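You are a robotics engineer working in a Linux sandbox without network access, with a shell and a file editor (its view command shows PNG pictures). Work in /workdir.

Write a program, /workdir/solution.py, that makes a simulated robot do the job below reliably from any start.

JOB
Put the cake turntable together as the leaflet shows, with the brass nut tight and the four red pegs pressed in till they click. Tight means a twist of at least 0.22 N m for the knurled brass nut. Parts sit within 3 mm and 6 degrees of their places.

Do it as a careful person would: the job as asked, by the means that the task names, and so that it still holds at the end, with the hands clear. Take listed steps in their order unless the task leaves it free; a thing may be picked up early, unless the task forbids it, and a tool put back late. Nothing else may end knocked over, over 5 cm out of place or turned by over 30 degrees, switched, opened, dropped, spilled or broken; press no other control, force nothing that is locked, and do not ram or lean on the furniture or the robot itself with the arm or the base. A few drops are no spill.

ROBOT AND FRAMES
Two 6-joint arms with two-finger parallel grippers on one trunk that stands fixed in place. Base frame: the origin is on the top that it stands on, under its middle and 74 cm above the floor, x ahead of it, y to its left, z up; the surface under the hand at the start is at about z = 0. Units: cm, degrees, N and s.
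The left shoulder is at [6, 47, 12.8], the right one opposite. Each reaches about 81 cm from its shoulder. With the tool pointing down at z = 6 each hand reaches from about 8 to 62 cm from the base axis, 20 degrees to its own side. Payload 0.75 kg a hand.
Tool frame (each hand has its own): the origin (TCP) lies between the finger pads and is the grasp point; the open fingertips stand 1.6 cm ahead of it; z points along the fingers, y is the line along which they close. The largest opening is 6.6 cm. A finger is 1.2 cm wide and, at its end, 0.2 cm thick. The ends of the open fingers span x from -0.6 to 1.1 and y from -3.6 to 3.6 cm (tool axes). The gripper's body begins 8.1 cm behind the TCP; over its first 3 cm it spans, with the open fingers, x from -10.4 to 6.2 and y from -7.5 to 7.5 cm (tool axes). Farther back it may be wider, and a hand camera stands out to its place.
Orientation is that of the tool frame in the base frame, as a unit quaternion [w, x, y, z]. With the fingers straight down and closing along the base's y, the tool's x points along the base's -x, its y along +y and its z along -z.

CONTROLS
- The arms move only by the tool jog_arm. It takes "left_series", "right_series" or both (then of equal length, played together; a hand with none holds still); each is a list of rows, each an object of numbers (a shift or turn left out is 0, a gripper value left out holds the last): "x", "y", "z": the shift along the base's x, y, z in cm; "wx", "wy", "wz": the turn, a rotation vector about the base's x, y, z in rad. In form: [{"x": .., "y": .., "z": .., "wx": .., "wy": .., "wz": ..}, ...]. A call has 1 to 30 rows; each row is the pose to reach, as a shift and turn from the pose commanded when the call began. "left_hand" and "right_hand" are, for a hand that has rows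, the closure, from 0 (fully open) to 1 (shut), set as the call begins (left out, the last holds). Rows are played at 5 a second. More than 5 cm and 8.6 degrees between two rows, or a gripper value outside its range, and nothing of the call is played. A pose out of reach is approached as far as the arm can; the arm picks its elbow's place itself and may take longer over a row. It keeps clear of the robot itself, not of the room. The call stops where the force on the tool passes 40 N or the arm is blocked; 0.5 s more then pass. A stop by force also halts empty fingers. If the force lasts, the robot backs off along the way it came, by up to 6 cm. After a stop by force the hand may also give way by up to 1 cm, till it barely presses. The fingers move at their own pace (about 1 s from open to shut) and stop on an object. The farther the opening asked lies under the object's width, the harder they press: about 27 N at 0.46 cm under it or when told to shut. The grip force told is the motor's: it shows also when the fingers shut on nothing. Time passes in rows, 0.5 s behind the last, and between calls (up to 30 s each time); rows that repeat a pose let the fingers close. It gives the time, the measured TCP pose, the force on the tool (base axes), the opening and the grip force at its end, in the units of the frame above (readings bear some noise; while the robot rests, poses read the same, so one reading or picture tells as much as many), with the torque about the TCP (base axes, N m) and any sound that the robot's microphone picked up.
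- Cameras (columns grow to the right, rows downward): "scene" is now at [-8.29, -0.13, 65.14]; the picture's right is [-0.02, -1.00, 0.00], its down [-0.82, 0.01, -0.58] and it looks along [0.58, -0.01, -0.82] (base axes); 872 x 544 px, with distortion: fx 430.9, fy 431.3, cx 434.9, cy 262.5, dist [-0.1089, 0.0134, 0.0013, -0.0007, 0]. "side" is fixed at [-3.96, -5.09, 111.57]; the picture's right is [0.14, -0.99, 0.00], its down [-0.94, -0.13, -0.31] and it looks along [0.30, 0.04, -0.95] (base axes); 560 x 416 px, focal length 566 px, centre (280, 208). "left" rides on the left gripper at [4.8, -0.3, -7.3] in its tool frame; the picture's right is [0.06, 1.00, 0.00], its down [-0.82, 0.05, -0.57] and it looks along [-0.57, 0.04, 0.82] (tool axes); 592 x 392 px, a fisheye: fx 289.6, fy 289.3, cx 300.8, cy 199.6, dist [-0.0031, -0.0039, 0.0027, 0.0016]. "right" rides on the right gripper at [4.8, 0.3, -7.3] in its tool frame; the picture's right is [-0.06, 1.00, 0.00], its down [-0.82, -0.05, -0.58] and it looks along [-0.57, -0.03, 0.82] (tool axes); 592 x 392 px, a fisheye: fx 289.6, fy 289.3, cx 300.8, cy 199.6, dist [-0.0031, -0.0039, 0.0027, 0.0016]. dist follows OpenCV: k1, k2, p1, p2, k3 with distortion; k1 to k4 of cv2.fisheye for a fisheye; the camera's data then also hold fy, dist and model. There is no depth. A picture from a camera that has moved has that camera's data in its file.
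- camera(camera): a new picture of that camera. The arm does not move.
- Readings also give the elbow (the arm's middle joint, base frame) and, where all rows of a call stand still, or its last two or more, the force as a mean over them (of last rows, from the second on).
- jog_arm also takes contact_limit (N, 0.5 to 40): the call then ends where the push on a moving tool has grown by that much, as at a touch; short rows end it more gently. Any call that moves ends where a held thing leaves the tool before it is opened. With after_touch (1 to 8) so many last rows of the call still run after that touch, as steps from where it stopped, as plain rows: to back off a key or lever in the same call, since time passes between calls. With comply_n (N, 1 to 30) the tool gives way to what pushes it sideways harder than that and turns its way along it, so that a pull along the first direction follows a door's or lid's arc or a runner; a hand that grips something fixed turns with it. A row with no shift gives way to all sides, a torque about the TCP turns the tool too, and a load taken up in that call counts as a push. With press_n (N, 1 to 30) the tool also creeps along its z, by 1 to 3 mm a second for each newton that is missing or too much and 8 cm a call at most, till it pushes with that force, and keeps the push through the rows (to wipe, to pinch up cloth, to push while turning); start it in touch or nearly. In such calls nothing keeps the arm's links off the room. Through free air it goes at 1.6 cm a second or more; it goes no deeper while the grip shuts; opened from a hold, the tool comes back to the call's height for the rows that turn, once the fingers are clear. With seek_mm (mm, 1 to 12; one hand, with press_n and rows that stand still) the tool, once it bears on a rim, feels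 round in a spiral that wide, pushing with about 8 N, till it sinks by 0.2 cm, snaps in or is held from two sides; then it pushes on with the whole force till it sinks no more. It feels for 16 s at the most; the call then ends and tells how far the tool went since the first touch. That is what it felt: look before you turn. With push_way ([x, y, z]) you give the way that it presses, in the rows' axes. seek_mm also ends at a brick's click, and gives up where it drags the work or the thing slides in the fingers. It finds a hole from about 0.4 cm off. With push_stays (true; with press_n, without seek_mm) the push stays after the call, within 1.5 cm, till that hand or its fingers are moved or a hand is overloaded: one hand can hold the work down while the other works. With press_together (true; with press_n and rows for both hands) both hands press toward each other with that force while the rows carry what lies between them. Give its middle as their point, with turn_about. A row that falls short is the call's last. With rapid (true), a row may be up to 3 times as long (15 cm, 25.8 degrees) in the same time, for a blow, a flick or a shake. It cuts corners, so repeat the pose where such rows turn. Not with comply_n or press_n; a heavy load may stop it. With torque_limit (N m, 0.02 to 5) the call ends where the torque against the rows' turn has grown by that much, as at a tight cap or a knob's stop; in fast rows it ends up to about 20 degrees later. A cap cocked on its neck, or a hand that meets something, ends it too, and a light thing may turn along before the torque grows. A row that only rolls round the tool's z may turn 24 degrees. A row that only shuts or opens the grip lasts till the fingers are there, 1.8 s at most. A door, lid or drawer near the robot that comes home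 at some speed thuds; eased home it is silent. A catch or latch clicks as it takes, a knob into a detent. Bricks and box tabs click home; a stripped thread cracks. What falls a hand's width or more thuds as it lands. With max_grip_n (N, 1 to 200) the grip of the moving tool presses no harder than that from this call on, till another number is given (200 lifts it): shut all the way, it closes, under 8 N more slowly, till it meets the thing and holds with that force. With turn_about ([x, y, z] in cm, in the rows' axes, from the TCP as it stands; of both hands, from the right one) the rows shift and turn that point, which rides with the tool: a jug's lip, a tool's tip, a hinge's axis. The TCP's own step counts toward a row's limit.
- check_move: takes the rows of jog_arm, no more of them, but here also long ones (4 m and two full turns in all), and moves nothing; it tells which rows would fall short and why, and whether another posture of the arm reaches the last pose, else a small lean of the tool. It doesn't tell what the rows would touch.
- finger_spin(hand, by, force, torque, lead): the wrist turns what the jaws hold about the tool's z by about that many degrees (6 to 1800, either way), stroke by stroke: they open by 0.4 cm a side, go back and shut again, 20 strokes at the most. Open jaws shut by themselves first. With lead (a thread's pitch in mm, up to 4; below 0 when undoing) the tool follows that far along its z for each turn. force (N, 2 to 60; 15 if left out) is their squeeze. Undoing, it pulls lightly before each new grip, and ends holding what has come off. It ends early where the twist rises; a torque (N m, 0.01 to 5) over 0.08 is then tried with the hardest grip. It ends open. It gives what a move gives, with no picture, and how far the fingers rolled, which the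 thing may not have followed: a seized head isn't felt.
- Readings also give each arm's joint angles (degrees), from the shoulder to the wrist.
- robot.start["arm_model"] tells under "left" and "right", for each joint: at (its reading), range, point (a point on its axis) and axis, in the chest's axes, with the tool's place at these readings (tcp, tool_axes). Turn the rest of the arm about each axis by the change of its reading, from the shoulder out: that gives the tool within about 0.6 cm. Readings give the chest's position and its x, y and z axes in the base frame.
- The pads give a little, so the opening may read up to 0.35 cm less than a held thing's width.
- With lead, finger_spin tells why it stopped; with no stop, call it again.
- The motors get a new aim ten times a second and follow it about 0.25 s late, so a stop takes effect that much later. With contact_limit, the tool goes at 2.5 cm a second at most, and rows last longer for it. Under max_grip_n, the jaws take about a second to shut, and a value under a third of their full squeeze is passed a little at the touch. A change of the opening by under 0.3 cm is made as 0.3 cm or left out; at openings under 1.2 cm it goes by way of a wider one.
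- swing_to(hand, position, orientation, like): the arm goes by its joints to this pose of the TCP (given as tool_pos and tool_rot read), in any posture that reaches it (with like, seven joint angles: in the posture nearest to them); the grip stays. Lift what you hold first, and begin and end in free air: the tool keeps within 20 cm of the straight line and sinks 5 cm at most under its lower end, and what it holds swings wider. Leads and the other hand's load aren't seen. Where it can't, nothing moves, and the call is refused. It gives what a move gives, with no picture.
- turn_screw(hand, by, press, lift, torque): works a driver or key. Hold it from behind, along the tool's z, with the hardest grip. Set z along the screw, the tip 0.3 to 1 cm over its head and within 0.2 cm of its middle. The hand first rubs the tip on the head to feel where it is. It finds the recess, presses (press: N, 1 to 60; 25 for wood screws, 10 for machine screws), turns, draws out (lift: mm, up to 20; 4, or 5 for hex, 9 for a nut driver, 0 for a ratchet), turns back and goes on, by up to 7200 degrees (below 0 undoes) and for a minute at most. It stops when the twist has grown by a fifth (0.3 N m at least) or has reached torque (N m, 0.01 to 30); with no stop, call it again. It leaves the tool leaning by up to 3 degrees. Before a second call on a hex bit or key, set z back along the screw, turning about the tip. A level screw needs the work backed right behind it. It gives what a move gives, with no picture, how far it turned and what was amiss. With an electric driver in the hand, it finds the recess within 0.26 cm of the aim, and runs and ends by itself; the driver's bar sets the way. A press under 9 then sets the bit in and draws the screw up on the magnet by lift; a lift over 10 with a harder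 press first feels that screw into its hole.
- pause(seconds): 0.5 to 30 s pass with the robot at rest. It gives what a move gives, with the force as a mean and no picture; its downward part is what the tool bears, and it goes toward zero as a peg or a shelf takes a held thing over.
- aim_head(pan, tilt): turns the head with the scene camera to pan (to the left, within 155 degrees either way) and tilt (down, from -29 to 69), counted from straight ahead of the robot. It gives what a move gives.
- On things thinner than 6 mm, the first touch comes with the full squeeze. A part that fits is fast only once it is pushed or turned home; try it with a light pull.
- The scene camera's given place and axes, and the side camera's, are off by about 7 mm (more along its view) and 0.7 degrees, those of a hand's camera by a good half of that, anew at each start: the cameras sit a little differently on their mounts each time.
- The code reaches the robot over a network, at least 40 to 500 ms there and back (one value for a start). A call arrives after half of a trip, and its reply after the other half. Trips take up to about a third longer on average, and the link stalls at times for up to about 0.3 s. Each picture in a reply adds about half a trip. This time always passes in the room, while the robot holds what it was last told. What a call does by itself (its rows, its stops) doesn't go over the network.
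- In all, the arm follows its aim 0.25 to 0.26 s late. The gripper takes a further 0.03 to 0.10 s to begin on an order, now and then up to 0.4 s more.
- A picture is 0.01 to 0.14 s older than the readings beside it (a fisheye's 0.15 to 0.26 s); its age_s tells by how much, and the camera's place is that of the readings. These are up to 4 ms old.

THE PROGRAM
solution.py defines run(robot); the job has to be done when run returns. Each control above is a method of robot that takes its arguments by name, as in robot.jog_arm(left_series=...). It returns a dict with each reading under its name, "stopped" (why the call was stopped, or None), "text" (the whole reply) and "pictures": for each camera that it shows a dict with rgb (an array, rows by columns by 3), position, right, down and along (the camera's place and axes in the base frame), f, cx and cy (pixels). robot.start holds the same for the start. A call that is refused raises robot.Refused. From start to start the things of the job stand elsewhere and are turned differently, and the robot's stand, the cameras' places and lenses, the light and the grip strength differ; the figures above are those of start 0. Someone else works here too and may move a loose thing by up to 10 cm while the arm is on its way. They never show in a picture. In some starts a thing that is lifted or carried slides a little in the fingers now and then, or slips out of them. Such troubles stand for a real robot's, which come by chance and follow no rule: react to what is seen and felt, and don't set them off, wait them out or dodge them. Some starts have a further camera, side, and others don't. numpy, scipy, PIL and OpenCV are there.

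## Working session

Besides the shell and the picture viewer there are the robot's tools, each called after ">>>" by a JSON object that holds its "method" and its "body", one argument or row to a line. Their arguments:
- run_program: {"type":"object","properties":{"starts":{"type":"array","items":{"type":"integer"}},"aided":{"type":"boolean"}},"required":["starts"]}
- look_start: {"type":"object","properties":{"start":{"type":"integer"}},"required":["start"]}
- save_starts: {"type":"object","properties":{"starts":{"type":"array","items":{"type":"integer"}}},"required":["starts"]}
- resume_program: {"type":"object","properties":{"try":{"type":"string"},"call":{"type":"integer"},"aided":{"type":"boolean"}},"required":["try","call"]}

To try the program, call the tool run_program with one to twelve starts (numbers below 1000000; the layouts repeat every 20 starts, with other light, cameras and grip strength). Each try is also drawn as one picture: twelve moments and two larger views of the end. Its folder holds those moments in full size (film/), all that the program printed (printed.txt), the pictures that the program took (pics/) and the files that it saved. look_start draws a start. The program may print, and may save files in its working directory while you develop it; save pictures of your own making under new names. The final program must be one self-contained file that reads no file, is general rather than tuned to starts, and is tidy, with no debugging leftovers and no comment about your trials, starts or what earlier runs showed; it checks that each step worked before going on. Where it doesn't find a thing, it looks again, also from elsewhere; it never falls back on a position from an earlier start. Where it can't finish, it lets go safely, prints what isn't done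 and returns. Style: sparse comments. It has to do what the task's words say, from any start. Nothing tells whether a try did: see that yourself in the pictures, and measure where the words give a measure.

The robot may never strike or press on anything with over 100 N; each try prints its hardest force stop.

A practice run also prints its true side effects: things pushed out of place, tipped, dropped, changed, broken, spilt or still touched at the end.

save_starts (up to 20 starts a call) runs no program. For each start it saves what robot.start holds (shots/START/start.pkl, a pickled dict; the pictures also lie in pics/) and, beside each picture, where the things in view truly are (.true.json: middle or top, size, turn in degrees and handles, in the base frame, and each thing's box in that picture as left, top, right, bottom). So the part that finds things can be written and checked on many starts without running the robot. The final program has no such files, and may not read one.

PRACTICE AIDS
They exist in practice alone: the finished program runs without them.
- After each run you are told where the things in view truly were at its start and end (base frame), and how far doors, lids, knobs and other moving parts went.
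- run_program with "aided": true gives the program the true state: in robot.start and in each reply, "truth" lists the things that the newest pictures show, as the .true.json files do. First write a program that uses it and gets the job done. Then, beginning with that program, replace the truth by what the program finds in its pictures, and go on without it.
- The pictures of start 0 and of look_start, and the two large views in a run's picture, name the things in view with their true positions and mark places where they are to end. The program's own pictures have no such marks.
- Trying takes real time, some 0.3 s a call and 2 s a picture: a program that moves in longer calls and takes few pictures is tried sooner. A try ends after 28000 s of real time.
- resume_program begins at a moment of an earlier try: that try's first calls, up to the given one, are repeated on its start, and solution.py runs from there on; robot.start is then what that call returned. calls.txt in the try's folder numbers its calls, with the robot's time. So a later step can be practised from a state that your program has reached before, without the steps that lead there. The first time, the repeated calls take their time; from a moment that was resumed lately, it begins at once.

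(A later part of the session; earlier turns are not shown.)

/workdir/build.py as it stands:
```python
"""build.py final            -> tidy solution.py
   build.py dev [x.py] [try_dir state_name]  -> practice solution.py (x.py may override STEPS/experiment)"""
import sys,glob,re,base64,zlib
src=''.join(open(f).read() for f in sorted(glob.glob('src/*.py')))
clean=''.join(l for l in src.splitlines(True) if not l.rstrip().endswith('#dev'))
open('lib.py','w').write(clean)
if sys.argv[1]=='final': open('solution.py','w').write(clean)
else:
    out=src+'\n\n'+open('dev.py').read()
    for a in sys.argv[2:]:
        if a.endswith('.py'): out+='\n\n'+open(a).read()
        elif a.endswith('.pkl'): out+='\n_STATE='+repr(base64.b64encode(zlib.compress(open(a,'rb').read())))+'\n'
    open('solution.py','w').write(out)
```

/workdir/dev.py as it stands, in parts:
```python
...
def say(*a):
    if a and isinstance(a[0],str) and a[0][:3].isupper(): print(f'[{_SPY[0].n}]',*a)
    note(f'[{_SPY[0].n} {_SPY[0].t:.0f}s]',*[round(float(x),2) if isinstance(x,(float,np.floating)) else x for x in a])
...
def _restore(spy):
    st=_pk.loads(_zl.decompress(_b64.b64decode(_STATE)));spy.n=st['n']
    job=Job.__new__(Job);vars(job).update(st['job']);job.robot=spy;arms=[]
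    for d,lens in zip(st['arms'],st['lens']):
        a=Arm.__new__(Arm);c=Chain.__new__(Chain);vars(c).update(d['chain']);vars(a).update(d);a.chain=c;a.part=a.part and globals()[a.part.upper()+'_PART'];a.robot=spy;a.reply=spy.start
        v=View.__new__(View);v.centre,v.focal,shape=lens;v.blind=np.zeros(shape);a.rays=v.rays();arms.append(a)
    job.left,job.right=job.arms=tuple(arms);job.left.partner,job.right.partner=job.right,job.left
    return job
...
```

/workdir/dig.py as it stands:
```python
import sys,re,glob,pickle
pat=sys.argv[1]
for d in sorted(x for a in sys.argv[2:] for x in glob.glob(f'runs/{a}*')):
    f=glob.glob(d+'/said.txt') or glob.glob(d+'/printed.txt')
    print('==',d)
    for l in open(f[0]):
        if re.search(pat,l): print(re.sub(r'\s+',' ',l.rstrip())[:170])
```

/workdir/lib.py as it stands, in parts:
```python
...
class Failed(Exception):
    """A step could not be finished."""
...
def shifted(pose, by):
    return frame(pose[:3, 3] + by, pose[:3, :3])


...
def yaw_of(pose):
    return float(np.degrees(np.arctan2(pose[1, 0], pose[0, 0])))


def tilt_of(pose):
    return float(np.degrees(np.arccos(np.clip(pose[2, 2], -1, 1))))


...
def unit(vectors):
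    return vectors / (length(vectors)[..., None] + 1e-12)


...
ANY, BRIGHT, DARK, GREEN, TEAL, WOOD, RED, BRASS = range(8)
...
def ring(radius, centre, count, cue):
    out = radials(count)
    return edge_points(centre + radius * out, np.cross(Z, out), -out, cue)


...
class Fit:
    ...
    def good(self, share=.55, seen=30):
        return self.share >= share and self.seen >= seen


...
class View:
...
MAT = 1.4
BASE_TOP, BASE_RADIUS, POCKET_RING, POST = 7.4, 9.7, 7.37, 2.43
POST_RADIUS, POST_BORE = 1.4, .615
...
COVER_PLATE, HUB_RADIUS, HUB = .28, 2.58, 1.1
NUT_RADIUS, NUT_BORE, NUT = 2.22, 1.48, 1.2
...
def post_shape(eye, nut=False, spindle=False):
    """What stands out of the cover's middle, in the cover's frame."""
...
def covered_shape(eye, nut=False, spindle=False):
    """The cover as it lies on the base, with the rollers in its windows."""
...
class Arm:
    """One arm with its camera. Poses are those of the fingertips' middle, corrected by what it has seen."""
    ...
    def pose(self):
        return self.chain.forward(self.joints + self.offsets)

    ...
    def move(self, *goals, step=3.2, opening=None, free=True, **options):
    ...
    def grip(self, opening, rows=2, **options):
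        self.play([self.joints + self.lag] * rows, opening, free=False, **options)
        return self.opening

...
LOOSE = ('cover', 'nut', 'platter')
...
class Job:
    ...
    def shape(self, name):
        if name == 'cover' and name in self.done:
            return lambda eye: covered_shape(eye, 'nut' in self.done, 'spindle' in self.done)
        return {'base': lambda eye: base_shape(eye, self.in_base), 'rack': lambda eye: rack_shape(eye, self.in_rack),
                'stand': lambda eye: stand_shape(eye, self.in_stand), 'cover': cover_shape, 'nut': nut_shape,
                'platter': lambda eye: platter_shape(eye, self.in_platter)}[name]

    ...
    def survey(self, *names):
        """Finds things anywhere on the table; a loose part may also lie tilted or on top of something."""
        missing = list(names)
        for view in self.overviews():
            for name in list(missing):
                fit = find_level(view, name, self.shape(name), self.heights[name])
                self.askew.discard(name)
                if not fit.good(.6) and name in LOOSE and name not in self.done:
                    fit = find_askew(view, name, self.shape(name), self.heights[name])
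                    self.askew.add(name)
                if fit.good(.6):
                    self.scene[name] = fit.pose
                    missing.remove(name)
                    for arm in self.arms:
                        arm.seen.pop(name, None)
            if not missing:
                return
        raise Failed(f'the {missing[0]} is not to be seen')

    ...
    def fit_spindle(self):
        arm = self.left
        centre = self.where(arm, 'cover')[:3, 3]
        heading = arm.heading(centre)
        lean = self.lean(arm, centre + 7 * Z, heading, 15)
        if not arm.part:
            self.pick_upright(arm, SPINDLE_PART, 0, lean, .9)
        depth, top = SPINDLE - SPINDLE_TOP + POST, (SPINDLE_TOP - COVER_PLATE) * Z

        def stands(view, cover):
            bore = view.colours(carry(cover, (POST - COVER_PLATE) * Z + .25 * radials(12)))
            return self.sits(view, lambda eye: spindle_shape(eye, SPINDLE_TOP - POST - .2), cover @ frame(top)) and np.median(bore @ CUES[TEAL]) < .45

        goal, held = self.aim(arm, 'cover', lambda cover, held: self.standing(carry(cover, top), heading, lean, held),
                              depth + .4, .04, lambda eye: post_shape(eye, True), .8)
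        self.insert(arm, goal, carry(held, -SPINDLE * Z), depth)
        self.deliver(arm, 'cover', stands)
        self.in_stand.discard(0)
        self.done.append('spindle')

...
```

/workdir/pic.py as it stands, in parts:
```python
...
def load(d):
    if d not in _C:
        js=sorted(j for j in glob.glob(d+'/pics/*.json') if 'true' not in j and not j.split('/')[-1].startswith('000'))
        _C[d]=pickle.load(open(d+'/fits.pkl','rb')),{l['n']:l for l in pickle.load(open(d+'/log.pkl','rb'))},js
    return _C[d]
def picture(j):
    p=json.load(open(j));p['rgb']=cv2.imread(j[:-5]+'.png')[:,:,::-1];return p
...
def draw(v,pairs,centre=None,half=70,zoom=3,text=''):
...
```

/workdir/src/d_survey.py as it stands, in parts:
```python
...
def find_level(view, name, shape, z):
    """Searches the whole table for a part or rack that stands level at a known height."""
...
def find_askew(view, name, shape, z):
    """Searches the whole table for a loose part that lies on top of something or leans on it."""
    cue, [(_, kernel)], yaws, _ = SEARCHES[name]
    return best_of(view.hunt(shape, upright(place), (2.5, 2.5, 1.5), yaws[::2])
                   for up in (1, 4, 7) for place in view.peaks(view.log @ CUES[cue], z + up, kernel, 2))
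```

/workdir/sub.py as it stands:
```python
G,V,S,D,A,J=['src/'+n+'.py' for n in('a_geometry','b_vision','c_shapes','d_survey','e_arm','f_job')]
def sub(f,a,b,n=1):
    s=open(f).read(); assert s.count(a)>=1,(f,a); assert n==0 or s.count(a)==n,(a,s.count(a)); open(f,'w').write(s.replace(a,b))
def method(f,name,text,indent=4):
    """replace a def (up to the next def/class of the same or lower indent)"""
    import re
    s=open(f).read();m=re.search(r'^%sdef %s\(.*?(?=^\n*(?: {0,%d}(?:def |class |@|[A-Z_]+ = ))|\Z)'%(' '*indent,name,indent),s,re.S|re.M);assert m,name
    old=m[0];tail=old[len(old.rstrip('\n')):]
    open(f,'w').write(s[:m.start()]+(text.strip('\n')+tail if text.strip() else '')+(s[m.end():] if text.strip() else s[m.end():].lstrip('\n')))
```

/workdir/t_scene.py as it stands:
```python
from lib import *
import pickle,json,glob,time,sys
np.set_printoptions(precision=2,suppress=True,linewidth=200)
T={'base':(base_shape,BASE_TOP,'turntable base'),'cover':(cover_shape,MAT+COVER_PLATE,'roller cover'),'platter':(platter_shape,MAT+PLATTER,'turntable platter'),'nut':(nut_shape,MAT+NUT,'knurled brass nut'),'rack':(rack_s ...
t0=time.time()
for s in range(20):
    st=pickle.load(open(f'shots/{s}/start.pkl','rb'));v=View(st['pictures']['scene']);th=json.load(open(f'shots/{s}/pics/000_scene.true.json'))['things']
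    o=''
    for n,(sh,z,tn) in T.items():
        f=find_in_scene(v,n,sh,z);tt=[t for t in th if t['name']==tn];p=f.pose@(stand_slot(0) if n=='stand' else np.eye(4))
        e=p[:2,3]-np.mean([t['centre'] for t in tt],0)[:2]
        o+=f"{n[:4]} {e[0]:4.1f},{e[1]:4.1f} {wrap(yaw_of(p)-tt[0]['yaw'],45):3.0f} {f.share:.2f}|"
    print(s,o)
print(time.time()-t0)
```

```bash
cd /workdir; sed -i 's/find_in_scene/find_level/' t_scene.py; sed -i "s/a.robot=spy;a.reply=spy.start/a.robot=spy;a.sounds=[]/" dev.py; python3 build.py dev; python3 dig.py 'scene ' 025 | grep -v == | awk '{print $4, $NF}' | sort | awk '{a[$1]=a[$1]" "$2} END{for(k in a) print k,a[k]}'; cat > t5.py <<'E'
from pic import *
import time
d='runs/025_start49'
js=[j for j in load(d)[2] if 'scene' in j];print(js)
for j in js[1:2]:
    v=View(picture(j))
    for nut in (False,):
        t=time.time();f=find_level(v,'cover',lambda e:covered_shape(e,nut),BASE_TOP+COVER_PLATE);print(f.pose[:3,3],yaw_of(f.pose),f.share,time.time()-t)
    t=time.time();g=find_level(v,'nut',nut_shape,MAT+NUT);print('level',g.pose[:3,3],g.share,time.time()-t)
    t=time.time();h=find_askew(v,'nut',nut_shape,MAT+NUT);print('askew',h.pose[:3,3],tilt_of(h.pose),h.share,h.seen,time.time()-t)
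    print([(x['name'],x['centre']) for x in json.load(open(j[:-5]+'.true.json'))['things'] if 'nut' in x['name']] if glob.glob(j[:-5]+'.true.json') else '')
    cv2.imwrite('m1.png',draw(v,[(lambda e:covered_shape(e),f.pose),(nut_shape,h.pose)],f.pose[:3,3],110,3))
E
python3 t5.py
```

```text
stand  0.93 0.94 0.95 0.95 0.95 0.95 0.95 0.95 0.96 0.96 0.96 0.97
platter  0.98 0.99 0.99 0.99 1.0 1.0 1.0 1.0 1.0 1.0 1.0 1.0
nut  0.95 0.95 0.98 0.98 1.0 1.0 1.0 1.0 1.0 1.0 1.0 1.0
base  0.96 0.96 0.96 0.96 0.96 0.97 0.97 0.98 0.98 0.98 0.99 0.99
rack  0.89 0.92 0.92 0.92 0.93 0.93 0.93 0.94 0.94 0.94 0.96 0.96
cover  0.29 0.29 0.29 0.29 0.3 0.3 0.98 0.98 0.99 0.99 0.99 0.99 0.99 0.99 0.99 0.99 1.0 1.0
['runs/025_start49/pics/007_scene.json', 'runs/025_start49/pics/487_scene.json', 'runs/025_start49/pics/492_scene.json', 'runs/025_start49/pics/497_scene.json', 'runs/025_start49/pics/502_scene.json', 'runs/025_start49/pics/507_scene.json', 'runs/025_start49/pics/512_scene.json']
[37.44  4.66  7.9 ] 6.807703596597886 0.8681948424068768 4.0190064907073975
level [41.13 -0.23  2.73] 0.5104166666666666 0.3669090270996094
askew [35.61  0.04  9.71] 1.7299347638058713 0.9270833333333334 96 1.4408113956451416
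```

View /workdir/m1.png

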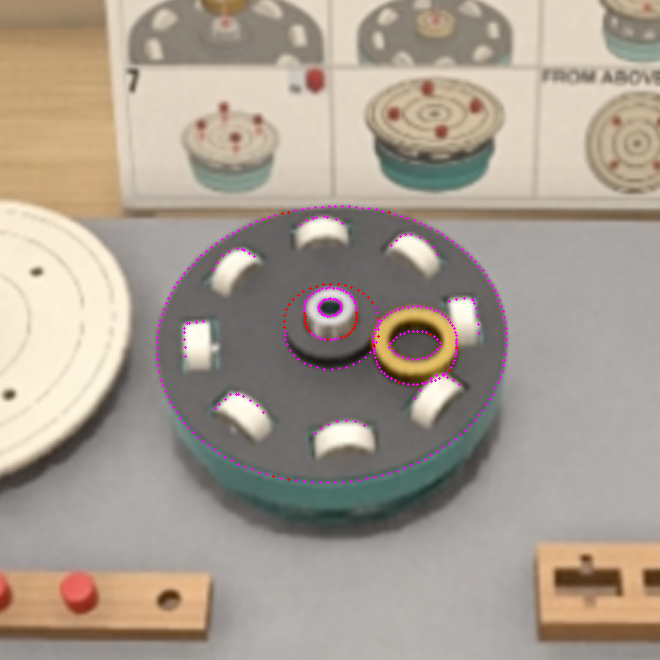

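```bash
cd /workdir; cat > e3.py <<'E'
from sub import *
sub(J,"""                if not fit.good(.6) and name in LOOSE and name not in self.done:
                    fit = find_askew(view, name, self.shape(name), self.heights[name])
                    self.askew.add(name)
""","""                if not fit.good(.85) and name in LOOSE and name not in self.done:
                    tilted = find_askew(view, name, self.shape(name), self.heights[name])
                    if tilted.good(fit.share + .1):
                        fit = tilted
                        self.askew.add(name)
""")
E
python3 e3.py; python3 build.py dev
```

```text
(no output)
```

>>> {"method": "run_program", "body": {
  "starts": [45,51],
  "aided": true
}}

```text
start 45: the program ran to its end; ended at 968 s after 552 calls; force stops 0; side effects: none; picture: runs/026_start45/film.png
truly, at the start (base frame, cm): turntable base middle [42.2, 3.0, 5.7], turned -90.0 degrees; roller middle [25.0, -4.0, 3.5], turned 0.0 degrees; roller middle [25.0, -8.7, 3.5], turned 0.0 degrees; roller middle [25.0, -13.4, 3.5], turned 0.0 degrees; roller middle [25.0, -18.1, 3.5], turned 0.0 degrees; roller middle [25.0, -22.8, 3.5], turned 0.0 degrees; roller middle [25.0, -27.5, 3.5], turned 0.0 degrees; roller middle [25.0, -32.2, 3.5], turned 0.0 degrees; roller middle [25.0, -36.9, 3.5], turned 0.0 degrees; roller cover middle [42.4, -27.0, 2.1], turned -80.0 degrees; steel spindle middle [24.2, 17.8, 3.7], turned -90.0 degrees; turntable platter middle [41.4, 33.0, 2.7], turned -90.0 degrees; knurled brass nut middle [25.4, 8.5, 2.0], turned -90.0 degrees; stop peg middle [24.2, 36.2, 3.4], turned -90.0 degrees; stop peg middle [24.2, 31.6, 3.4], turned -90.0 degrees; stop peg middle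 [24.2, 27.0, 3.4], turned -90.0 degrees
truly, at the end (base frame, cm): turntable base middle [40.5, 5.6, 5.7], turned -80.0 degrees; roller middle [47.7, 6.8, 7.1], turned 10.0 degrees; roller middle [39.3, 12.8, 7.1], turned 99.0 degrees; roller middle [44.8, 11.7, 7.1], turned 55.0 degrees; roller middle [34.6, 9.9, 7.1], turned -36.0 degrees; roller middle [46.5, 1.3, 7.1], turned -36.0 degrees; roller middle [33.3, 4.4, 7.1], turned 10.0 degrees; roller middle [41.7, -1.7, 7.1], turned -81.0 degrees; roller middle [36.3, -0.3, 7.1], turned 54.0 degrees; roller cover middle [40.5, 5.6, 8.1], turned -37.0 degrees; steel spindle middle [40.5, 5.6, 9.3], turned -95.0 degrees; turntable platter middle [40.5, 5.7, 9.9], turned -73.0 degrees; knurled brass nut middle [40.5, 5.6, 9.4], turned -122.0 degrees; stop peg middle [43.5, 11.6, 11.6], turned -78.0 degrees; stop peg middle [34.6, 8.8, 11.6], turned -90.0 degrees; stop peg middle [37.4, -0.1, 11.6], turned -100.0 degrees
The turntable is assembled.

start 51: the program ran to its end; ended at 806 s after 480 calls; force stops 0; side effects: none; picture: runs/026_start51/film.png
truly, at the start (base frame, cm): turntable base middle [42.4, 0.3, 5.7], turned -90.0 degrees; roller middle [25.0, -4.0, 3.5], turned 0.0 degrees; roller middle [25.0, -8.7, 3.5], turned 0.0 degrees; roller middle [25.0, -13.4, 3.5], turned 0.0 degrees; roller middle [25.0, -18.1, 3.5], turned 0.0 degrees; roller middle [25.0, -22.8, 3.5], turned 0.0 degrees; roller middle [25.0, -27.5, 3.5], turned 0.0 degrees; roller middle [25.0, -32.2, 3.5], turned 0.0 degrees; roller middle [25.0, -36.9, 3.5], turned 0.0 degrees; roller cover middle [42.4, -27.0, 2.1], turned -80.0 degrees; steel spindle middle [24.2, 17.8, 3.7], turned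 -90.0 degrees; turntable platter middle [41.4, 33.0, 2.7], turned -90.0 degrees; knurled brass nut middle [25.4, 8.5, 2.0], turned -90.0 degrees; stop peg middle [24.2, 36.2, 3.4], turned -90.0 degrees; stop peg middle [24.2, 31.6, 3.4], turned -90.0 degrees; stop peg middle [24.2, 27.0, 3.4], turned -90.0 degrees
truly, at the end (base frame, cm): turntable base middle [39.5, 4.9, 5.7], turned -81.0 degrees; roller middle [46.8, 6.0, 7.1], turned 9.0 degrees; roller middle [38.4, 12.1, 7.1], turned 99.0 degrees; roller middle [43.9, 10.7, 7.1], turned 54.0 degrees; roller middle [33.7, 9.2, 7.1], turned -36.0 degrees; roller middle [45.5, 0.5, 7.1], turned -36.0 degrees; roller middle [32.3, 3.8, 7.1], turned 9.0 degrees; roller middle [40.7, -2.3, 7.1], turned -81.0 degrees; roller middle [35.2, -1.1, 7.1], turned 54.0 degrees; roller cover middle [39.5, 4.9, 8.1], turned -36.0 degrees; steel spindle middle [39.6, 4.9, 9.3], turned -101.0 degrees; turntable platter middle [39.6, 4.8, 9.9], turned -82.0 degrees; knurled brass nut middle [39.5, 4.9, 9.4], turned -135.0 degrees; stop peg middle [43.5, 10.1, 11.6], turned -88.0 degrees; stop peg middle [34.3, 8.7, 11.6], turned -103.0 degrees; stop peg middle [35.7, -0.5, 11.6], turned -107.0 degrees
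[384] TROUBLE the peg did not go in
The turntable is assembled.
```

```bash
cd /workdir; python3 dig.py 'TROUBLE|LOST|scene (cover|nut)|bore|nut sunk|left the|slid' 026; sed -n '/===== fit_spindle/,/===== fit_platter/p' runs/026_start45/said.txt | cut -c1-150; sed -n '/===== fit_peg/,$p' runs/026_start51/said.txt | grep -v 'miss\|left stand' | cut -c1-130 | head -64
```

```text
== runs/026_start45
[6 10s] scene cover [ 42.16 -28.45 2.05] rv[-0.7 0.1 9.6] 270 0.99 set()
[6 10s] scene nut [25.22 7.37 2.68] rv[-0. 0. 0.] 99 1.0 set()
[257 451s] slid [ 0.22 0.01 -0.04 -1.19 0.68 0.03] 79 0.68
[257 451s] nut sunk 0.86 [-0.02 0.1 3.04] [([40.5, 5.6, 10.0], -111.0, 0)] [([40.5, 5.6, 5.7], -80.0, 0)]
[384 680s] bore [4.62 4.56 4.47] -0.11 12
== runs/026_start51
[6 10s] scene cover [ 43.71 -26.45 1.52] rv[ 0.4 -0.1 10.1] 270 1.0 set()
[6 10s] scene nut [26.52 9.12 2.74] rv[ 0. -0.1 0. ] 98 1.0 set()
[244 389s] slid [-0.01 -0.03 0. -1.44 0.22 0.01] 80 0.74
[247 394s] slid [-0.01 -0.03 0.01 -1.47 1.34 0.04] 78 0.69
[247 394s] nut sunk 0.87 [-0.02 0.05 3.06] [([39.5, 4.9, 10.0], -123.0, 0)] [([39.5, 4.9, 5.7], -81.0, 0)]
[327 556s] bore [4.97 4.91 4.79] -0.12 12
[384 661s] TROUBLE the peg did not go in
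[362 642s] ===== fit_spindle
[365 650s] left stand [24.52 27.23  3.04] rv[-0.  -0.  -0.2] 125 0.94 [-0.   0.2 -0.4  1.2  0.5 -0.3]
[366 653s] miss [ 0.04  0.02  0.03 -0.1   0.07  0.02]
[367 653s] left stand [24.43 27.15  3.06] rv[ 0.  -0.1 -0.1] 141 0.94 [-0.   0.2 -0.4  1.1  0.5 -0.4]
[368 656s] miss [ 0.04 -0.08 -0.03  0.08  0.12 -0.08]
[369 656s] left stand [24.42 27.16  3.05] rv[-0. -0.  0.] 151 0.94 [-0.   0.3 -0.4  1.1  0.5 -0.4]
[371 660s] width spindle 1.08 [-0.22  0.   -0.82] rv[ -65.8 -152.3    8.7]
[373 663s] held [-0.08  0.03 -0.03  0.33  0.19 -0.09] 69 0.88 1.08
[373 663s] left cover [40.96  6.06  7.68] rv[-0.   0.1  9.1] 209 0.81 [-0.   0.1 -0.4  1.4  0.4 -0.3]
[373 663s] detail [0.01 0.01] 87 0.66
[373 663s] to go [-0.22 -0.02 -4.05]
[375 666s] held [-0.09  0.03 -0.03  0.3   0.85 -0.08] 68 0.91 1.08
[375 666s] left cover [41.01  5.98  7.71] rv[0.1 0.1 9.3] 206 0.82 [-0.   0.2 -0.5  1.4  0.3 -0.3]
[375 666s] detail [-0.    0.01] 83 0.65
[375 666s] to go [-0.01 -0.02 -3.69]
[378 671s] settled [-0.01 -0.01 -3.01]
[379 673s] insert 2.43 1.45 [-0.01  0.07 -1.45] [ 10.8 -13.    1. ]
[380 675s] inserted [-0.02  0.11 -0.14] [  9.  -11.    3.7]
[384 680s] left cover [41.13  5.98  7.69] rv[-0.1  0.3  8.4] 236 0.8 [-0.   0.2 -0.5  1.5  0.3 -0.1]
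[384 680s] bore [4.62 4.56 4.47] -0.11 12
[384 680s] sits [-0.08 -0.05 -0.01  0.01  0.01 -0.  ] 29 0.76
[384 680s] [([40.5, 5.6, 9.3], -93.0, 0)] [([40.5, 5.7, 5.7], -80.0, 0)]
[384 680s] ===== fit_platter
[361 624s] ===== fit_peg
[370 640s] width peg 1.61 [-0.28  0.   -0.84] rv[ -63.8 -147.8   11.3]
[372 645s] held [-0.02  0.02 -0.01  0.01 -0.18 -0.  ] 27 1.0 1.61
[372 645s] marks [-0.01 -0.03 -0.    0.   -0.    2.78] 32 0.88
[372 645s] left platter [40.9   5.88 11.31] rv[ 0.1  0.  14.5] 170 0.94 [ 0.   0.4 -0.8  4.7  0.1 -2.9]
[372 645s] detail [-0.02 -0.04] 28 1.0
[372 645s] to go [ 0.01  0.34 -1.8 ]
[374 647s] held [-0.02  0.02 -0.    0.02 -0.24 -0.01] 27 1.0 1.61
[374 647s] marks [-0.01 -0.03 -0.    0.   -0.    0.16] 32 0.88
[374 647s] left platter [40.94  5.87 11.29] rv[-0.  -0.  14.6] 173 0.91 [ 0.   0.4 -0.8  4.7  0.1 -2.9]
[374 647s] detail [-0.01 -0.04] 28 1.0
[374 647s] to go [ 0.05  0.07 -2.17]
[380 655s] settled [-0.06 -0.03 -1.21]
[381 657s] sunk [-0.12  0.11 -0.68] [ 8.7 -7.3  0.2]
[382 659s] press 12 [-0.37  0.37 -0.67] [ 4.3 -2.7 11.4]
[384 661s] TROUBLE the peg did not go in
[385 663s] ===== fit_peg
[387 664s] held [-0.01  0.02 -0.01 -0.01 -0.07  0.  ] 27 1.0 1.61
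[387 664s] marks [-0.01 -0.03 -0.    0.   -0.   -0.29] 28 0.89
[387 664s] left platter [40.85  5.78 11.28] rv[-0.1 -0.1 14.2] 166 0.93 [ 0.   0.3 -0.8  4.7  0.2 -2.9]
[387 664s] detail [-0.01 -0.04] 21 1.0
[387 664s] to go [-0.04 -0.12 -1.91]
[389 666s] held [-0.01  0.02 -0.01 -0.02 -0.1   0.01] 27 1.0 1.61
[389 666s] marks [-0.01 -0.04 -0.    0.   -0.   -0.04] 32 0.88
[389 666s] left platter [40.85  5.83 11.31] rv[ 0.1 -0.  14.3] 170 0.92 [ 0.   0.3 -0.8  4.6  0.2 -2.9]
[389 666s] detail [-0.02 -0.04] 28 1.0
[389 666s] to go [-0.02  0.03 -1.98]
[395 674s] settled [-0.01 -0.03 -1.03]
[396 676s] sunk [-0.04  0.05 -0.61] [ 7.7 -7.8  2.7]
[397 678s] press 12 [-0.31  0.27 -0.35] [ 3.1 -3.2 10.7]
   # 398 jog_arm ['heard: snap']
[398 679s] press 16 [-0.42  0.45  0.03] [ 4.9 -2.7 14.5]
[402 684s] marks [-0.01 -0.02 -0.    0.   -0.   -2.69] 34 0.82
[402 684s] left platter [40.93  5.77 11.32] rv[ 0.  -0.  12.6] 188 0.79 [ 0.   0.3 -0.8  4.6  0.2 -2.9]
[402 684s] sits [ 0.04 -0.06 -0.07 -0.05 -0.02 -0.  ] 54 1.0
[402 684s] [([43.4, 10.3, 11.6], -86.0, 2)] [([39.6, 4.9, 9.9], -80.0, 0)] [([39.5, 4.9, 5.7], -81.0, 0)]
[402 684s] ===== fit_peg
[410 697s] width peg 1.64 [-0.35  0.   -0.84] rv[ -62.3 -148.3   10.7]
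[412 701s] held [-0.11  0.03 -0.07 -0.05 -0.23  0.02] 24 1.0 1.64
[412 701s] marks [ 0.02 -0.03  0.    0.   -0.   -0.14] 21 1.0
[412 701s] left platter [41.01  5.79 11.31] rv[ 0.1 -0.  12.6] 204 0.8 [ 0.   0.6 -1.1  4.7  0.2 -3.1]
[412 701s] detail [ 0.02 -0.04] 28 1.0
[412 701s] to go [ 0.14  0.26 -2.09]
[414 703s] held [-0.11  0.03 -0.06 -0.04 -0.29  0.02] 24 1.0 1.64
[414 703s] marks [ 0.01 -0.04  0.    0.    0.   -0.02] 22 1.0
[414 703s] left platter [41.06  5.74 11.3 ] rv[-0.  -0.  12.6] 202 0.8 [ 0.   0.6 -1.   4.7  0.2 -3.1]
[414 703s] detail [ 0.01 -0.04] 28 1.0
[414 703s] to go [-0.09 -0.04 -2.23]
[420 712s] settled [ 0.01 -0.01 -0.84]
[421 714s] sunk [-0.11  0.05 -0.44] [ 1.5 -2.2  9.9]
[422 715s] press 12 [-0.07  0.13 -0.23] [-1.4 -0.8 13.9]
   # 423 jog_arm ['heard: snap']
[423 717s] press 16 [-0.01  0.32  0.13] [-3.8  1.3 18. ]
[427 722s] marks [ 0.02 -0.03 -0.    0.    0.    3.16] 41 0.9
[427 722s] left platter [41.01  5.79 11.27] rv[-0.1  0.  15.8] 272 0.79 [ 0.   0.5 -1.   4.7  0.3 -3.1]
[427 722s] sits [ 0.05 -0.09 -0.09 -0.05 -0.08 -0.  ] 54 1.0
[427 722s] [([34.0, 8.3, 11.6], -98.0, 0)] [([39.6, 4.8, 9.9], -77.0, 0)] [([39.5, 4.9, 5.7], -81.0, 0)]
[427 722s] ===== fit_peg
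[435 735s] width peg 1.64 [-0.29  0.   -0.8 ] rv[ -62.9 -148.1   11. ]
[437 740s] held [-0.05  0.02 -0.03  0.03 -0.31 -0.01] 27 1.0 1.64
[437 740s] marks [ 0.01  0.03 -0.    0.    0.   -1.17] 32 0.94
[437 740s] left platter [40.61  5.86 11.3 ] rv[ 0.  -0.  16.1] 145 0.88 [ 0.   0.5 -1.   4.4  0.4 -3.2]
[437 740s] detail [0.02 0.04] 28 1.0
[437 740s] to go [ 0.05  0.28 -1.82]
```

```bash
cd /workdir; python3 dig.py 'detail' 026_start45 | sed -n 2,5p; python3 - <<'E'
from sub import *
sub(J,"lambda eye: post_shape(eye, True), .8)","lambda eye: ring(POST_BORE, (POST - COVER_PLATE) * Z, 36, DARK), .8)")
E
cat > x3.py <<'E'
_travel=Arm.travel;_dropped=set()
def _dropping(self,goal,clear,**o):
    if self.part and self.part.name in LOOSE and self.part.name not in _dropped:
        _dropped.add(self.part.name);rng=np.random.default_rng(int(abs(self.robot.start['left_tool_pos'][0])*100)+len(_dropped))
        up,far=rng.uniform(0,7)*(self.part.name!='platter'),rng.uniform(0,6)
        self.move(shifted(self.pose,up*Z+far*unit((goal-self.pose)[:3,3]*[1,1,0])),step=2)
        self.grip(6.6,4);self.grip(0,4);say('INDUCED',self.part.name,up,far,self.opening)
        raise Failed('induced drop')
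    return _travel(self,goal,clear,**o)
Arm.travel=_dropping
E
python3 build.py dev x3.py
```

```text
[251 442s] detail [-0.05 -0.02] 56 0.52
[253 445s] detail [-0.01 0. ] 63 0.65
[257 451s] detail [-0. 0.] 52 0.73
[373 663s] detail [0.01 0.01] 87 0.66
```

>>> {"method": "run_program", "body": {
  "starts": [40,42,43,49,55,57],
  "aided": true
}}

```text
start 40: the program ran to its end; ended at 892 s after 591 calls; force stops 1, the hardest at 40 N; side effects: none; picture: runs/027_start40/film.png
truly, at the start (base frame, cm): turntable base middle [39.5, -2.4, 5.7], turned -84.0 degrees; roller middle [24.0, -4.0, 3.5], turned 0.0 degrees; roller middle [24.1, -8.7, 3.5], turned 0.0 degrees; roller middle [24.1, -13.4, 3.5], turned 0.0 degrees; roller middle [24.1, -18.1, 3.5], turned 0.0 degrees; roller middle [24.2, -22.8, 3.5], turned 0.0 degrees; roller middle [24.2, -27.5, 3.5], turned 0.0 degrees; roller middle [24.2, -32.2, 3.5], turned 0.0 degrees; roller middle [24.3, -36.9, 3.5], turned 0.0 degrees; roller cover middle [41.6, -26.8, 2.1], turned -80.0 degrees; steel spindle middle [23.1, 17.8, 3.7], turned -90.0 degrees; turntable platter middle [40.1, 33.2, 2.7], turned -90.0 degrees; knurled brass nut middle [24.3, 8.5, 2.0], turned -90.0 degrees; stop peg middle [22.9, 36.2, 3.4], turned -90.0 degrees; stop peg middle [23.0, 31.6, 3.4], turned -90.0 degrees; stop peg middle [23.0, 27.0, 3.4], turned -90.0 degrees
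truly, at the end (base frame, cm): turntable base middle [36.4, 2.1, 5.7], turned -82.0 degrees; roller middle [43.5, 3.1, 7.1], turned 8.0 degrees; roller middle [35.4, 9.3, 7.1], turned 98.0 degrees; roller middle [40.8, 8.0, 7.1], turned 54.0 degrees; roller middle [30.6, 6.4, 7.1], turned -37.0 degrees; roller middle [42.3, -2.4, 7.1], turned -37.0 degrees; roller middle [29.2, 1.0, 7.1], turned 8.0 degrees; roller middle [37.4, -5.3, 7.1], turned -82.0 degrees; roller middle [32.0, -3.8, 7.1], turned 53.0 degrees; roller cover middle [36.4, 2.0, 8.1], turned -35.0 degrees; steel spindle middle [36.4, 2.1, 9.3], turned -98.0 degrees; turntable platter middle [36.5, 2.0, 9.9], turned -79.0 degrees; knurled brass nut middle [36.4, 2.1, 9.4], turned -164.0 degrees; stop peg middle [40.1, 7.5, 11.6], turned -85.0 degrees; stop peg middle [30.9, 5.6, 11.6], turned -99.0 degrees; stop peg middle [32.8, -3.5, 11.6], turned -107.0 degrees
[206] INDUCED cover 0.8310303354624294 3.980092760762342 0.0
[206] TROUBLE induced drop
[207] LOST cover 0.0
[219] TROUBLE the cover left the hand
[220] LOST cover 0.0
[258] INDUCED nut 0.884201343075813 3.2572095893820787 0.0
[258] TROUBLE induced drop
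[259] LOST nut 0.0
[401] INDUCED platter 0.0 4.981828461974012 0.0
[401] TROUBLE induced drop
[402] LOST platter 0.0
[500] TROUBLE the peg did not go in
[548] TROUBLE the peg did not go in
The turntable is assembled.

start 42: the program ran to its end; ended at 815 s after 528 calls; force stops 0; side effects: none; picture: runs/027_start42/film.png
truly, at the start (base frame, cm): turntable base middle [40.5, 2.7, 5.7], turned -89.0 degrees; roller middle [23.4, -4.6, 3.5], turned 1.0 degrees; roller middle [23.4, -9.3, 3.5], turned 1.0 degrees; roller middle [23.5, -14.0, 3.5], turned 1.0 degrees; roller middle [23.6, -18.7, 3.5], turned 1.0 degrees; roller middle [23.6, -23.4, 3.5], turned 1.0 degrees; roller middle [23.7, -28.1, 3.5], turned 1.0 degrees; roller middle [23.7, -32.8, 3.5], turned 1.0 degrees; roller middle [23.8, -37.5, 3.5], turned 1.0 degrees; roller cover middle [41.1, -27.3, 2.1], turned -79.0 degrees; steel spindle middle [22.3, 17.3, 3.7], turned -89.0 degrees; turntable platter middle [39.3, 32.7, 2.7], turned -89.0 degrees; knurled brass nut middle [23.6, 8.0, 2.0], turned -89.0 degrees; stop peg middle [22.1, 35.6, 3.4], turned -89.0 degrees; stop peg middle [22.1, 31.0, 3.4], turned -89.0 degrees; stop peg middle [22.2, 26.4, 3.4], turned -89.0 degrees
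truly, at the end (base frame, cm): turntable base middle [39.3, 5.3, 5.7], turned -80.0 degrees; roller middle [46.5, 6.5, 7.1], turned 10.0 degrees; roller middle [38.1, 12.5, 7.1], turned 99.0 degrees; roller middle [43.5, 11.2, 7.1], turned 55.0 degrees; roller middle [33.4, 9.5, 7.1], turned -35.0 degrees; roller middle [45.3, 1.0, 7.1], turned -35.0 degrees; roller middle [32.0, 4.1, 7.1], turned 10.0 degrees; roller middle [40.5, -2.0, 7.1], turned -81.0 degrees; roller middle [35.0, -0.7, 7.1], turned 54.0 degrees; roller cover middle [39.3, 5.3, 8.1], turned -36.0 degrees; steel spindle middle [39.3, 5.4, 9.3], turned -85.0 degrees; turntable platter middle [39.3, 5.3, 9.9], turned -78.0 degrees; knurled brass nut middle [39.3, 5.3, 9.4], turned 51.0 degrees; stop peg middle [43.0, 10.8, 11.6], turned -81.0 degrees; stop peg middle [33.8, 8.9, 11.6], turned -97.0 degrees; stop peg middle [35.7, -0.2, 11.6], turned -103.0 degrees
[218] INDUCED cover 2.3071830176041566 3.4358736384120907 0.0
[218] TROUBLE induced drop
[219] LOST cover 0.0
[258] INDUCED nut 2.57352464814549 3.597815617431592 0.0
[258] TROUBLE induced drop
[259] LOST nut 0.0
[401] INDUCED platter 0.0 3.871314121609629 0.0
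[401] TROUBLE induced drop
[402] LOST platter 0.0
The turntable is assembled.

start 43: the program ran to its end; ended at 808 s after 558 calls; force stops 0; side effects: none; picture: runs/027_start43/film.png
truly, at the start (base frame, cm): turntable base middle [37.2, 3.0, 5.7], turned -90.0 degrees; roller middle [20.0, -4.0, 3.5], turned 0.0 degrees; roller middle [20.0, -8.7, 3.5], turned 0.0 degrees; roller middle [20.0, -13.4, 3.5], turned 0.0 degrees; roller middle [20.0, -18.1, 3.5], turned 0.0 degrees; roller middle [20.0, -22.8, 3.5], turned 0.0 degrees; roller middle [20.0, -27.5, 3.5], turned 0.0 degrees; roller middle [20.0, -32.2, 3.5], turned 0.0 degrees; roller middle [20.0, -36.9, 3.5], turned 0.0 degrees; roller cover middle [37.4, -27.0, 2.1], turned -80.0 degrees; steel spindle middle [19.2, 17.8, 3.7], turned -90.0 degrees; turntable platter middle [36.4, 33.0, 2.7], turned -90.0 degrees; knurled brass nut middle [20.4, 8.5, 2.0], turned -90.0 degrees; stop peg middle [19.2, 36.2, 3.4], turned -90.0 degrees; stop peg middle [19.2, 31.6, 3.4], turned -90.0 degrees; stop peg middle [19.2, 27.0, 3.4], turned -90.0 degrees
truly, at the end (base frame, cm): turntable base middle [37.2, 3.0, 5.7], turned -90.0 degrees; roller middle [37.3, 10.3, 7.1], turned 90.0 degrees; roller middle [42.4, 8.1, 7.1], turned 45.0 degrees; roller middle [44.6, 3.0, 7.1], turned 0.0 degrees; roller middle [32.2, 8.1, 7.1], turned -45.0 degrees; roller middle [42.3, -2.2, 7.1], turned -45.0 degrees; roller middle [29.9, 3.1, 7.1], turned 0.0 degrees; roller middle [37.2, -4.4, 7.1], turned -90.0 degrees; roller middle [32.0, -2.2, 7.1], turned 45.0 degrees; roller cover middle [37.3, 3.1, 8.1], turned -44.0 degrees; steel spindle middle [37.2, 3.0, 9.3], turned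 -85.0 degrees; turntable platter middle [37.2, 2.9, 9.9], turned -93.0 degrees; knurled brass nut middle [37.2, 3.0, 9.4], turned -119.0 degrees; stop peg middle [42.1, 7.3, 11.6], turned -83.0 degrees; stop peg middle [32.8, 7.8, 11.6], turned -95.0 degrees; stop peg middle [32.3, -1.5, 11.6], turned -100.0 degrees
[184] INDUCED cover 3.2025521300243476 3.0839963426252135 0.0
[184] TROUBLE induced drop
[185] LOST cover 0.0
[215] TROUBLE the cover did not go in
[255] INDUCED nut 1.999503259115463 1.8487638522408463 0.0
[255] TROUBLE induced drop
[256] LOST nut 0.0
[407] INDUCED platter 0.0 3.6738105932889047 0.0
[407] TROUBLE induced drop
[408] LOST platter 0.0
The turntable is assembled.

start 49: the program ran to its end; ended at 1011 s after 588 calls; force stops 2, the hardest at 40 N; side effects: none; picture: runs/027_start49/film.png
truly, at the start (base frame, cm): turntable base middle [41.8, -2.9, 5.7], turned -90.0 degrees; roller middle [24.6, -9.8, 3.5], turned 0.0 degrees; roller middle [24.6, -14.5, 3.5], turned 0.0 degrees; roller middle [24.5, -19.2, 3.5], turned 0.0 degrees; roller middle [24.5, -23.9, 3.5], turned 0.0 degrees; roller middle [24.5, -28.6, 3.5], turned 0.0 degrees; roller middle [24.4, -33.3, 3.5], turned 0.0 degrees; roller middle [24.4, -38.0, 3.5], turned 0.0 degrees; roller middle [24.4, -42.7, 3.5], turned 0.0 degrees; roller cover middle [41.8, -32.9, 2.1], turned -80.0 degrees; steel spindle middle [23.9, 12.1, 3.7], turned -90.0 degrees; turntable platter middle [41.2, 27.1, 2.7], turned -90.0 degrees; knurled brass nut middle [25.1, 2.7, 2.0], turned -90.0 degrees; stop peg middle [24.1, 30.5, 3.4], turned -90.0 degrees; stop peg middle [24.0, 25.9, 3.4], turned -90.0 degrees; stop peg middle [24.0, 21.3, 3.4], turned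 -90.0 degrees
truly, at the end (base frame, cm): turntable base middle [38.1, 3.5, 5.7], turned -85.0 degrees; roller middle [45.4, 4.1, 7.1], turned 4.0 degrees; roller middle [37.5, 10.7, 7.1], turned 95.0 degrees; roller middle [42.8, 9.1, 7.1], turned 49.0 degrees; roller middle [32.6, 8.2, 7.1], turned -40.0 degrees; roller middle [43.7, -1.2, 7.1], turned -40.0 degrees; roller middle [30.7, 2.9, 7.1], turned 5.0 degrees; roller middle [38.7, -3.7, 7.1], turned -85.0 degrees; roller middle [33.4, -2.0, 7.1], turned 50.0 degrees; roller cover middle [38.2, 3.5, 8.1], turned -39.0 degrees; steel spindle middle [38.1, 3.5, 9.3], turned -91.0 degrees; turntable platter middle [38.2, 3.4, 9.9], turned -76.0 degrees; knurled brass nut middle [38.1, 3.5, 9.4], turned -136.0 degrees; stop peg middle [41.6, 9.1, 11.6], turned -93.0 degrees; stop peg middle [32.6, 6.8, 11.6], turned -82.0 degrees; stop peg middle [34.8, -2.2, 11.6], turned -92.0 degrees
[266] INDUCED cover 0.047306667046352446 0.7272945510949773 0.0
[266] TROUBLE induced drop
[267] LOST cover 0.0
[318] INDUCED nut 0.8174957817393855 0.11095564070032826 0.0
[318] TROUBLE induced drop
[319] LOST nut 0.0
[435] INDUCED platter 0.0 3.3387227779331328 0.0
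[435] TROUBLE induced drop
[436] LOST platter 0.0
The turntable is assembled.

start 55: the program ran to its end; ended at 1035 s after 639 calls; force stops 0; side effects: none; picture: runs/027_start55/film.png
truly, at the start (base frame, cm): turntable base middle [40.7, 1.4, 5.7], turned -92.0 degrees; roller middle [23.2, -4.9, 3.5], turned -2.0 degrees; roller middle [23.1, -9.6, 3.5], turned -2.0 degrees; roller middle [22.9, -14.3, 3.5], turned -2.0 degrees; roller middle [22.7, -19.0, 3.5], turned -2.0 degrees; roller middle [22.5, -23.7, 3.5], turned -2.0 degrees; roller middle [22.3, -28.4, 3.5], turned -2.0 degrees; roller middle [22.1, -33.1, 3.5], turned -2.0 degrees; roller middle [22.0, -37.8, 3.5], turned -2.0 degrees; roller cover middle [39.7, -28.6, 2.1], turned -82.0 degrees; steel spindle middle [23.3, 16.9, 3.7], turned -92.0 degrees; turntable platter middle [41.1, 31.4, 2.7], turned -92.0 degrees; knurled brass nut middle [24.1, 7.6, 2.0], turned -92.0 degrees; stop peg middle [24.0, 35.3, 3.4], turned -92.0 degrees; stop peg middle [23.8, 30.7, 3.4], turned -92.0 degrees; stop peg middle [23.7, 26.1, 3.4], turned -92.0 degrees
truly, at the end (base frame, cm): turntable base middle [39.3, 4.5, 5.7], turned -82.0 degrees; roller middle [46.5, 5.5, 7.1], turned 8.0 degrees; roller middle [38.3, 11.6, 7.1], turned 98.0 degrees; roller middle [43.7, 10.3, 7.1], turned 53.0 degrees; roller middle [33.5, 8.8, 7.1], turned -36.0 degrees; roller middle [45.3, 0.1, 7.1], turned -37.0 degrees; roller middle [32.2, 3.4, 7.1], turned 8.0 degrees; roller middle [40.4, -2.8, 7.1], turned -82.0 degrees; roller middle [34.9, -1.5, 7.1], turned 54.0 degrees; roller cover middle [39.4, 4.4, 8.1], turned -80.0 degrees; steel spindle middle [39.3, 4.5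, 9.3], turned -96.0 degrees; turntable platter middle [39.2, 4.5, 9.9], turned -78.0 degrees; knurled brass nut middle [39.3, 4.5, 9.4], turned -123.0 degrees; stop peg middle [42.8, 10.0, 11.7], turned -86.0 degrees; stop peg middle [33.7, 8.1, 11.7], turned -98.0 degrees; stop peg middle [35.6, -1.0, 11.6], turned -101.0 degrees
[202] INDUCED cover 3.5980278678248814 4.254411988838901 0.0
[202] TROUBLE induced drop
[203] LOST cover 0.0
[250] INDUCED nut 6.298973930318778 1.8128249420063738 0.0
[250] TROUBLE induced drop
[251] LOST nut 0.0
[448] INDUCED platter 0.0 3.3888646703945566 0.0
[448] TROUBLE induced drop
[449] LOST platter 0.0
[465] TROUBLE the platter left the hand
[466] LOST platter 0.0
[609] TROUBLE the peg did not go in
The turntable is assembled.

start 57: the program ran to its end; ended at 787 s after 543 calls; force stops 0; side effects: none; picture: runs/027_start57/film.png
truly, at the start (base frame, cm): turntable base middle [37.2, 3.0, 5.7], turned -90.0 degrees; roller middle [20.0, -4.0, 3.5], turned 0.0 degrees; roller middle [20.0, -8.7, 3.5], turned 0.0 degrees; roller middle [20.0, -13.4, 3.5], turned 0.0 degrees; roller middle [20.0, -18.1, 3.5], turned 0.0 degrees; roller middle [20.0, -22.8, 3.5], turned 0.0 degrees; roller middle [20.0, -27.5, 3.5], turned 0.0 degrees; roller middle [20.0, -32.2, 3.5], turned 0.0 degrees; roller middle [20.0, -36.9, 3.5], turned 0.0 degrees; roller cover middle [37.4, -27.0, 2.1], turned -80.0 degrees; steel spindle middle [19.2, 17.8, 3.7], turned -90.0 degrees; turntable platter middle [36.4, 33.0, 2.7], turned -90.0 degrees; knurled brass nut middle [20.4, 8.5, 2.0], turned -90.0 degrees; stop peg middle [19.2, 36.2, 3.4], turned -90.0 degrees; stop peg middle [19.2, 31.6, 3.4], turned -90.0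 degrees; stop peg middle [19.2, 27.0, 3.4], turned -90.0 degrees
truly, at the end (base frame, cm): turntable base middle [37.1, 3.1, 5.7], turned -91.0 degrees; roller middle [37.1, 10.3, 7.1], turned 89.0 degrees; roller middle [42.3, 8.2, 7.1], turned 44.0 degrees; roller middle [44.3, 2.9, 7.1], turned -1.0 degrees; roller middle [32.0, 8.2, 7.1], turned -46.0 degrees; roller middle [42.1, -2.2, 7.1], turned -46.0 degrees; roller middle [29.9, 3.1, 7.1], turned -1.0 degrees; roller middle [37.0, -4.3, 7.1], turned -91.0 degrees; roller middle [31.8, -2.1, 7.1], turned 44.0 degrees; roller cover middle [37.1, 3.0, 8.1], turned -46.0 degrees; steel spindle middle [37.1, 3.0, 9.3], turned -86.0 degrees; turntable platter middle [37.2, 3.0, 9.9], turned -80.0 degrees; knurled brass nut middle [37.1, 3.1, 9.4], turned -120.0 degrees; stop peg middle [41.0, 8.4, 11.6], turned -93.0 degrees; stop peg middle [31.8, 6.8, 11.6], turned -83.0 degrees; stop peg middle [33.3, -2.4, 11.6], turned -96.0 degrees
[193] INDUCED cover 6.814395824128938 4.851078578680694 0.0
[193] TROUBLE induced drop
[194] LOST cover 0.0
[241] INDUCED nut 6.624390828391463 3.001880598761482 0.0
[241] TROUBLE induced drop
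[242] LOST nut 0.0
[358] INDUCED platter 0.0 3.2942542593760296 0.0
[358] TROUBLE induced drop
[359] LOST platter 0.0
[414] TROUBLE the peg did not go in
[489] TROUBLE the peg did not go in
The turntable is assembled.
```

```bash
cd /workdir; for s in 40 49; do grep -B5 -A3 'force on\|passed\|40 N\|blocked' runs/027_start$s/said.txt | cut -c1-200; echo; done; grep -B9 -A6 'TROUBLE the cover did' runs/027_start43/said.txt | cut -c1-170; python3 dig.py 'scene.*\{' 027
```

```text
[288 418s] slid [-0.27  0.    0.17  0.09 19.01 -0.02] 71 0.75
[288 418s] held [ 0.09  0.01 -0.89 -0.01  0.77 -0.  ] 70 0.37 4.31
[288 418s] left cover [36.7   2.51  7.69] rv[ 0.  -0.1  8.6] 176 0.73 [-0.   0.4 -0.4  1.1  0.4 -0.8]
[288 418s] detail [-0.02 -0.01] 63 0.54
[288 418s] nut sunk 0.52 [-0.05 -0.04  4.14] [([36.5, 1.9, 10.1], -93.0, 19)] [([36.4, 2.0, 5.7], -82.0, 0)]
   # 289 jog_arm ['stopped in row 5 (left hand): the force on the tool passed its limit at 40 N (the readings are from after the stop)']
[290 421s] tighten 28.23 -0.01
[291 422s] tighten 30.61 0.03
[292 423s] tighten 33.11 0.03

[12 21s] left base [41.69 -2.69  7.44] rv[ 0.  -0.1 -0.8] 238 1.0 [ 0.  -0.4  0.1  0.6  1.  -0.6]
[13 24s] miss [ 0.12 -0.12 -0.05  0.08 -0.36 -0.06]
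[14 24s] left base [41.71 -2.69  7.44] rv[-0.1  0.  -0.7] 182 0.93 [-0.  -0.4  0.2  0.6  0.9 -0.6]
[15 26s] drag left [-3.08  7.11 -0.  ] -109.61 35 2.62
[16 28s] haul [-3.03  6.84  0.  ] [ 24.9 -28.2   3.2] 2.62
   # 17 jog_arm ['stopped in row 2 (left hand): the force on the tool passed its limit at 40 N (the readings are from after the stop)']
[21 33s] left base [41.55 -2.26  7.35] rv[ 0.  -0.   1.5] 230 0.99 [-0.  -0.4  0.1  0.6  0.9 -0.7]
[23 37s] left base [41.69 -2.44  7.4 ] rv[0.1 0.  1.7] 370 0.95 [-0.  -0.5 -0.   0.7  0.6 -1. ]
[25 41s] left base [41.62 -2.27  7.4 ] rv[-0.  -0.   1.9] 231 0.99 [ 0.  -0.4  0.1  0.7  0.7 -1.2]
--
[27 43s] left base [41.67 -2.28  7.42] rv[ 0.  -0.   1.9] 242 1.0 [ 0.  -0.3  0.1  0.7  0.7 -1.2]
[28 45s] miss [ 0.2  -0.05 -0.16  0.3   0.08  0.11]
[29 45s] left base [41.66 -2.26  7.41] rv[-0.1 -0.   2. ] 187 0.93 [ 0.  -0.3  0.1  0.8  0.7 -1.2]
[30 48s] drag left [-3.61  6.29 -0.  ] -109.17 35 2.59
[31 49s] haul [-3.57  5.94 -0.01] [ 25.2 -28.    2.9] 2.59
   # 32 jog_arm ['stopped in row 2 (left hand): the force on the tool passed its limit at 40 N (the readings are from after the stop)']
[36 54s] left base [41.43 -1.51  7.35] rv[0.1 0.1 4.6] 220 0.99 [ 0.  -0.4  0.1  0.7  0.7 -1.3]
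[38 58s] left base [41.56 -1.65  7.39] rv[-0.   0.   4.7] 370 0.94 [ 0.  -0.4 -0.1  0.8  0.7 -1.3]
[40 62s] left base [41.47 -1.57  7.41] rv[ 0.  -0.   4.6] 239 1.0 [ 0.  -0.2 -0.1  0.7  0.7 -1.3]

[198 268s] left base [35.89  2.32  7.4 ] rv[-0.  -0.  -0.7] 275 0.91 [-0.  -0.8  0.1 -2.   2.4 -2.3]
[200 273s] watched [-0.37  0.02  3.73  0.37  0.76 44.96] 185 0.81 5.0 [([36.8, 2.8, 11.2], -45.0, 1)]
[203 275s] watched [-0.05 -0.09  2.88 -0.37  0.17 44.47] 190 0.82 5.0 [([37.2, 2.8, 10.7], -46.0, 1)]
[206 277s] watched [-0.09  0.13  3.34  0.35 -0.3  44.88] 189 0.82 5.0 [([37.1, 3.0, 11.1], -45.0, 1)]
[209 279s] watched [ 0.1  -0.02  3.46 -0.22 -0.83 45.07] 189 0.85 5.0 [([37.3, 2.9, 11.2], -45.0, 1)]
[210 282s] insert 2.43 2.6 [-0.25 -0.35 -2.6 ] [ 7.6 13.   4.1]
   # 211 jog_arm ['the right tool went since the first touch: [-0.14, -0.06, -1.56]', 'stopped in row 2 (right hand): it sank and bears again, or is held from two sides']
[212 293s] inserted [-0.02 -0.01 -0.99] [ 1.3  1.6 12.6]
[213 293s] watched [-0.03  0.32  1.27  0.93  0.64 38.43] 183 0.78 4.79 [([37.2, 3.1, 9.0], -52.0, 0)]
[215 296s] TROUBLE the cover did not go in
[216 297s] ===== fit_cover
[219 302s] left base [35.85  2.75  7.5 ] rv[-0.1  0.2 -0.7] 282 0.89 [-0.  -0.8  0.3 -2.   2.3 -2.2]
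[221 308s] watched [-0.24 -0.4   3.4  -2.02  3.97 38.99] 180 0.83 4.79 [([37.1, 2.9, 10.9], -52.0, 5)]
[224 310s] watched [-0.02  0.03  3.06 -1.69  0.19 43.34] 186 0.8 4.79 [([37.2, 3.3, 11.0], -46.0, 3)]
[227 312s] watched [ 0.07 -0.09  3.39 -1.65 -1.09 44.43] 183 0.82 4.79 [([37.3, 3.2, 11.3], -45.0, 3)]
[230 314s] watched [-0.    0.07  3.33 -1.2  -1.3  44.55] 185 0.81 4.79 [([37.2, 3.3, 11.3], -45.0, 3)]
== runs/027_start40
== runs/027_start42
== runs/027_start43
== runs/027_start49
== runs/027_start55
== runs/027_start57
```

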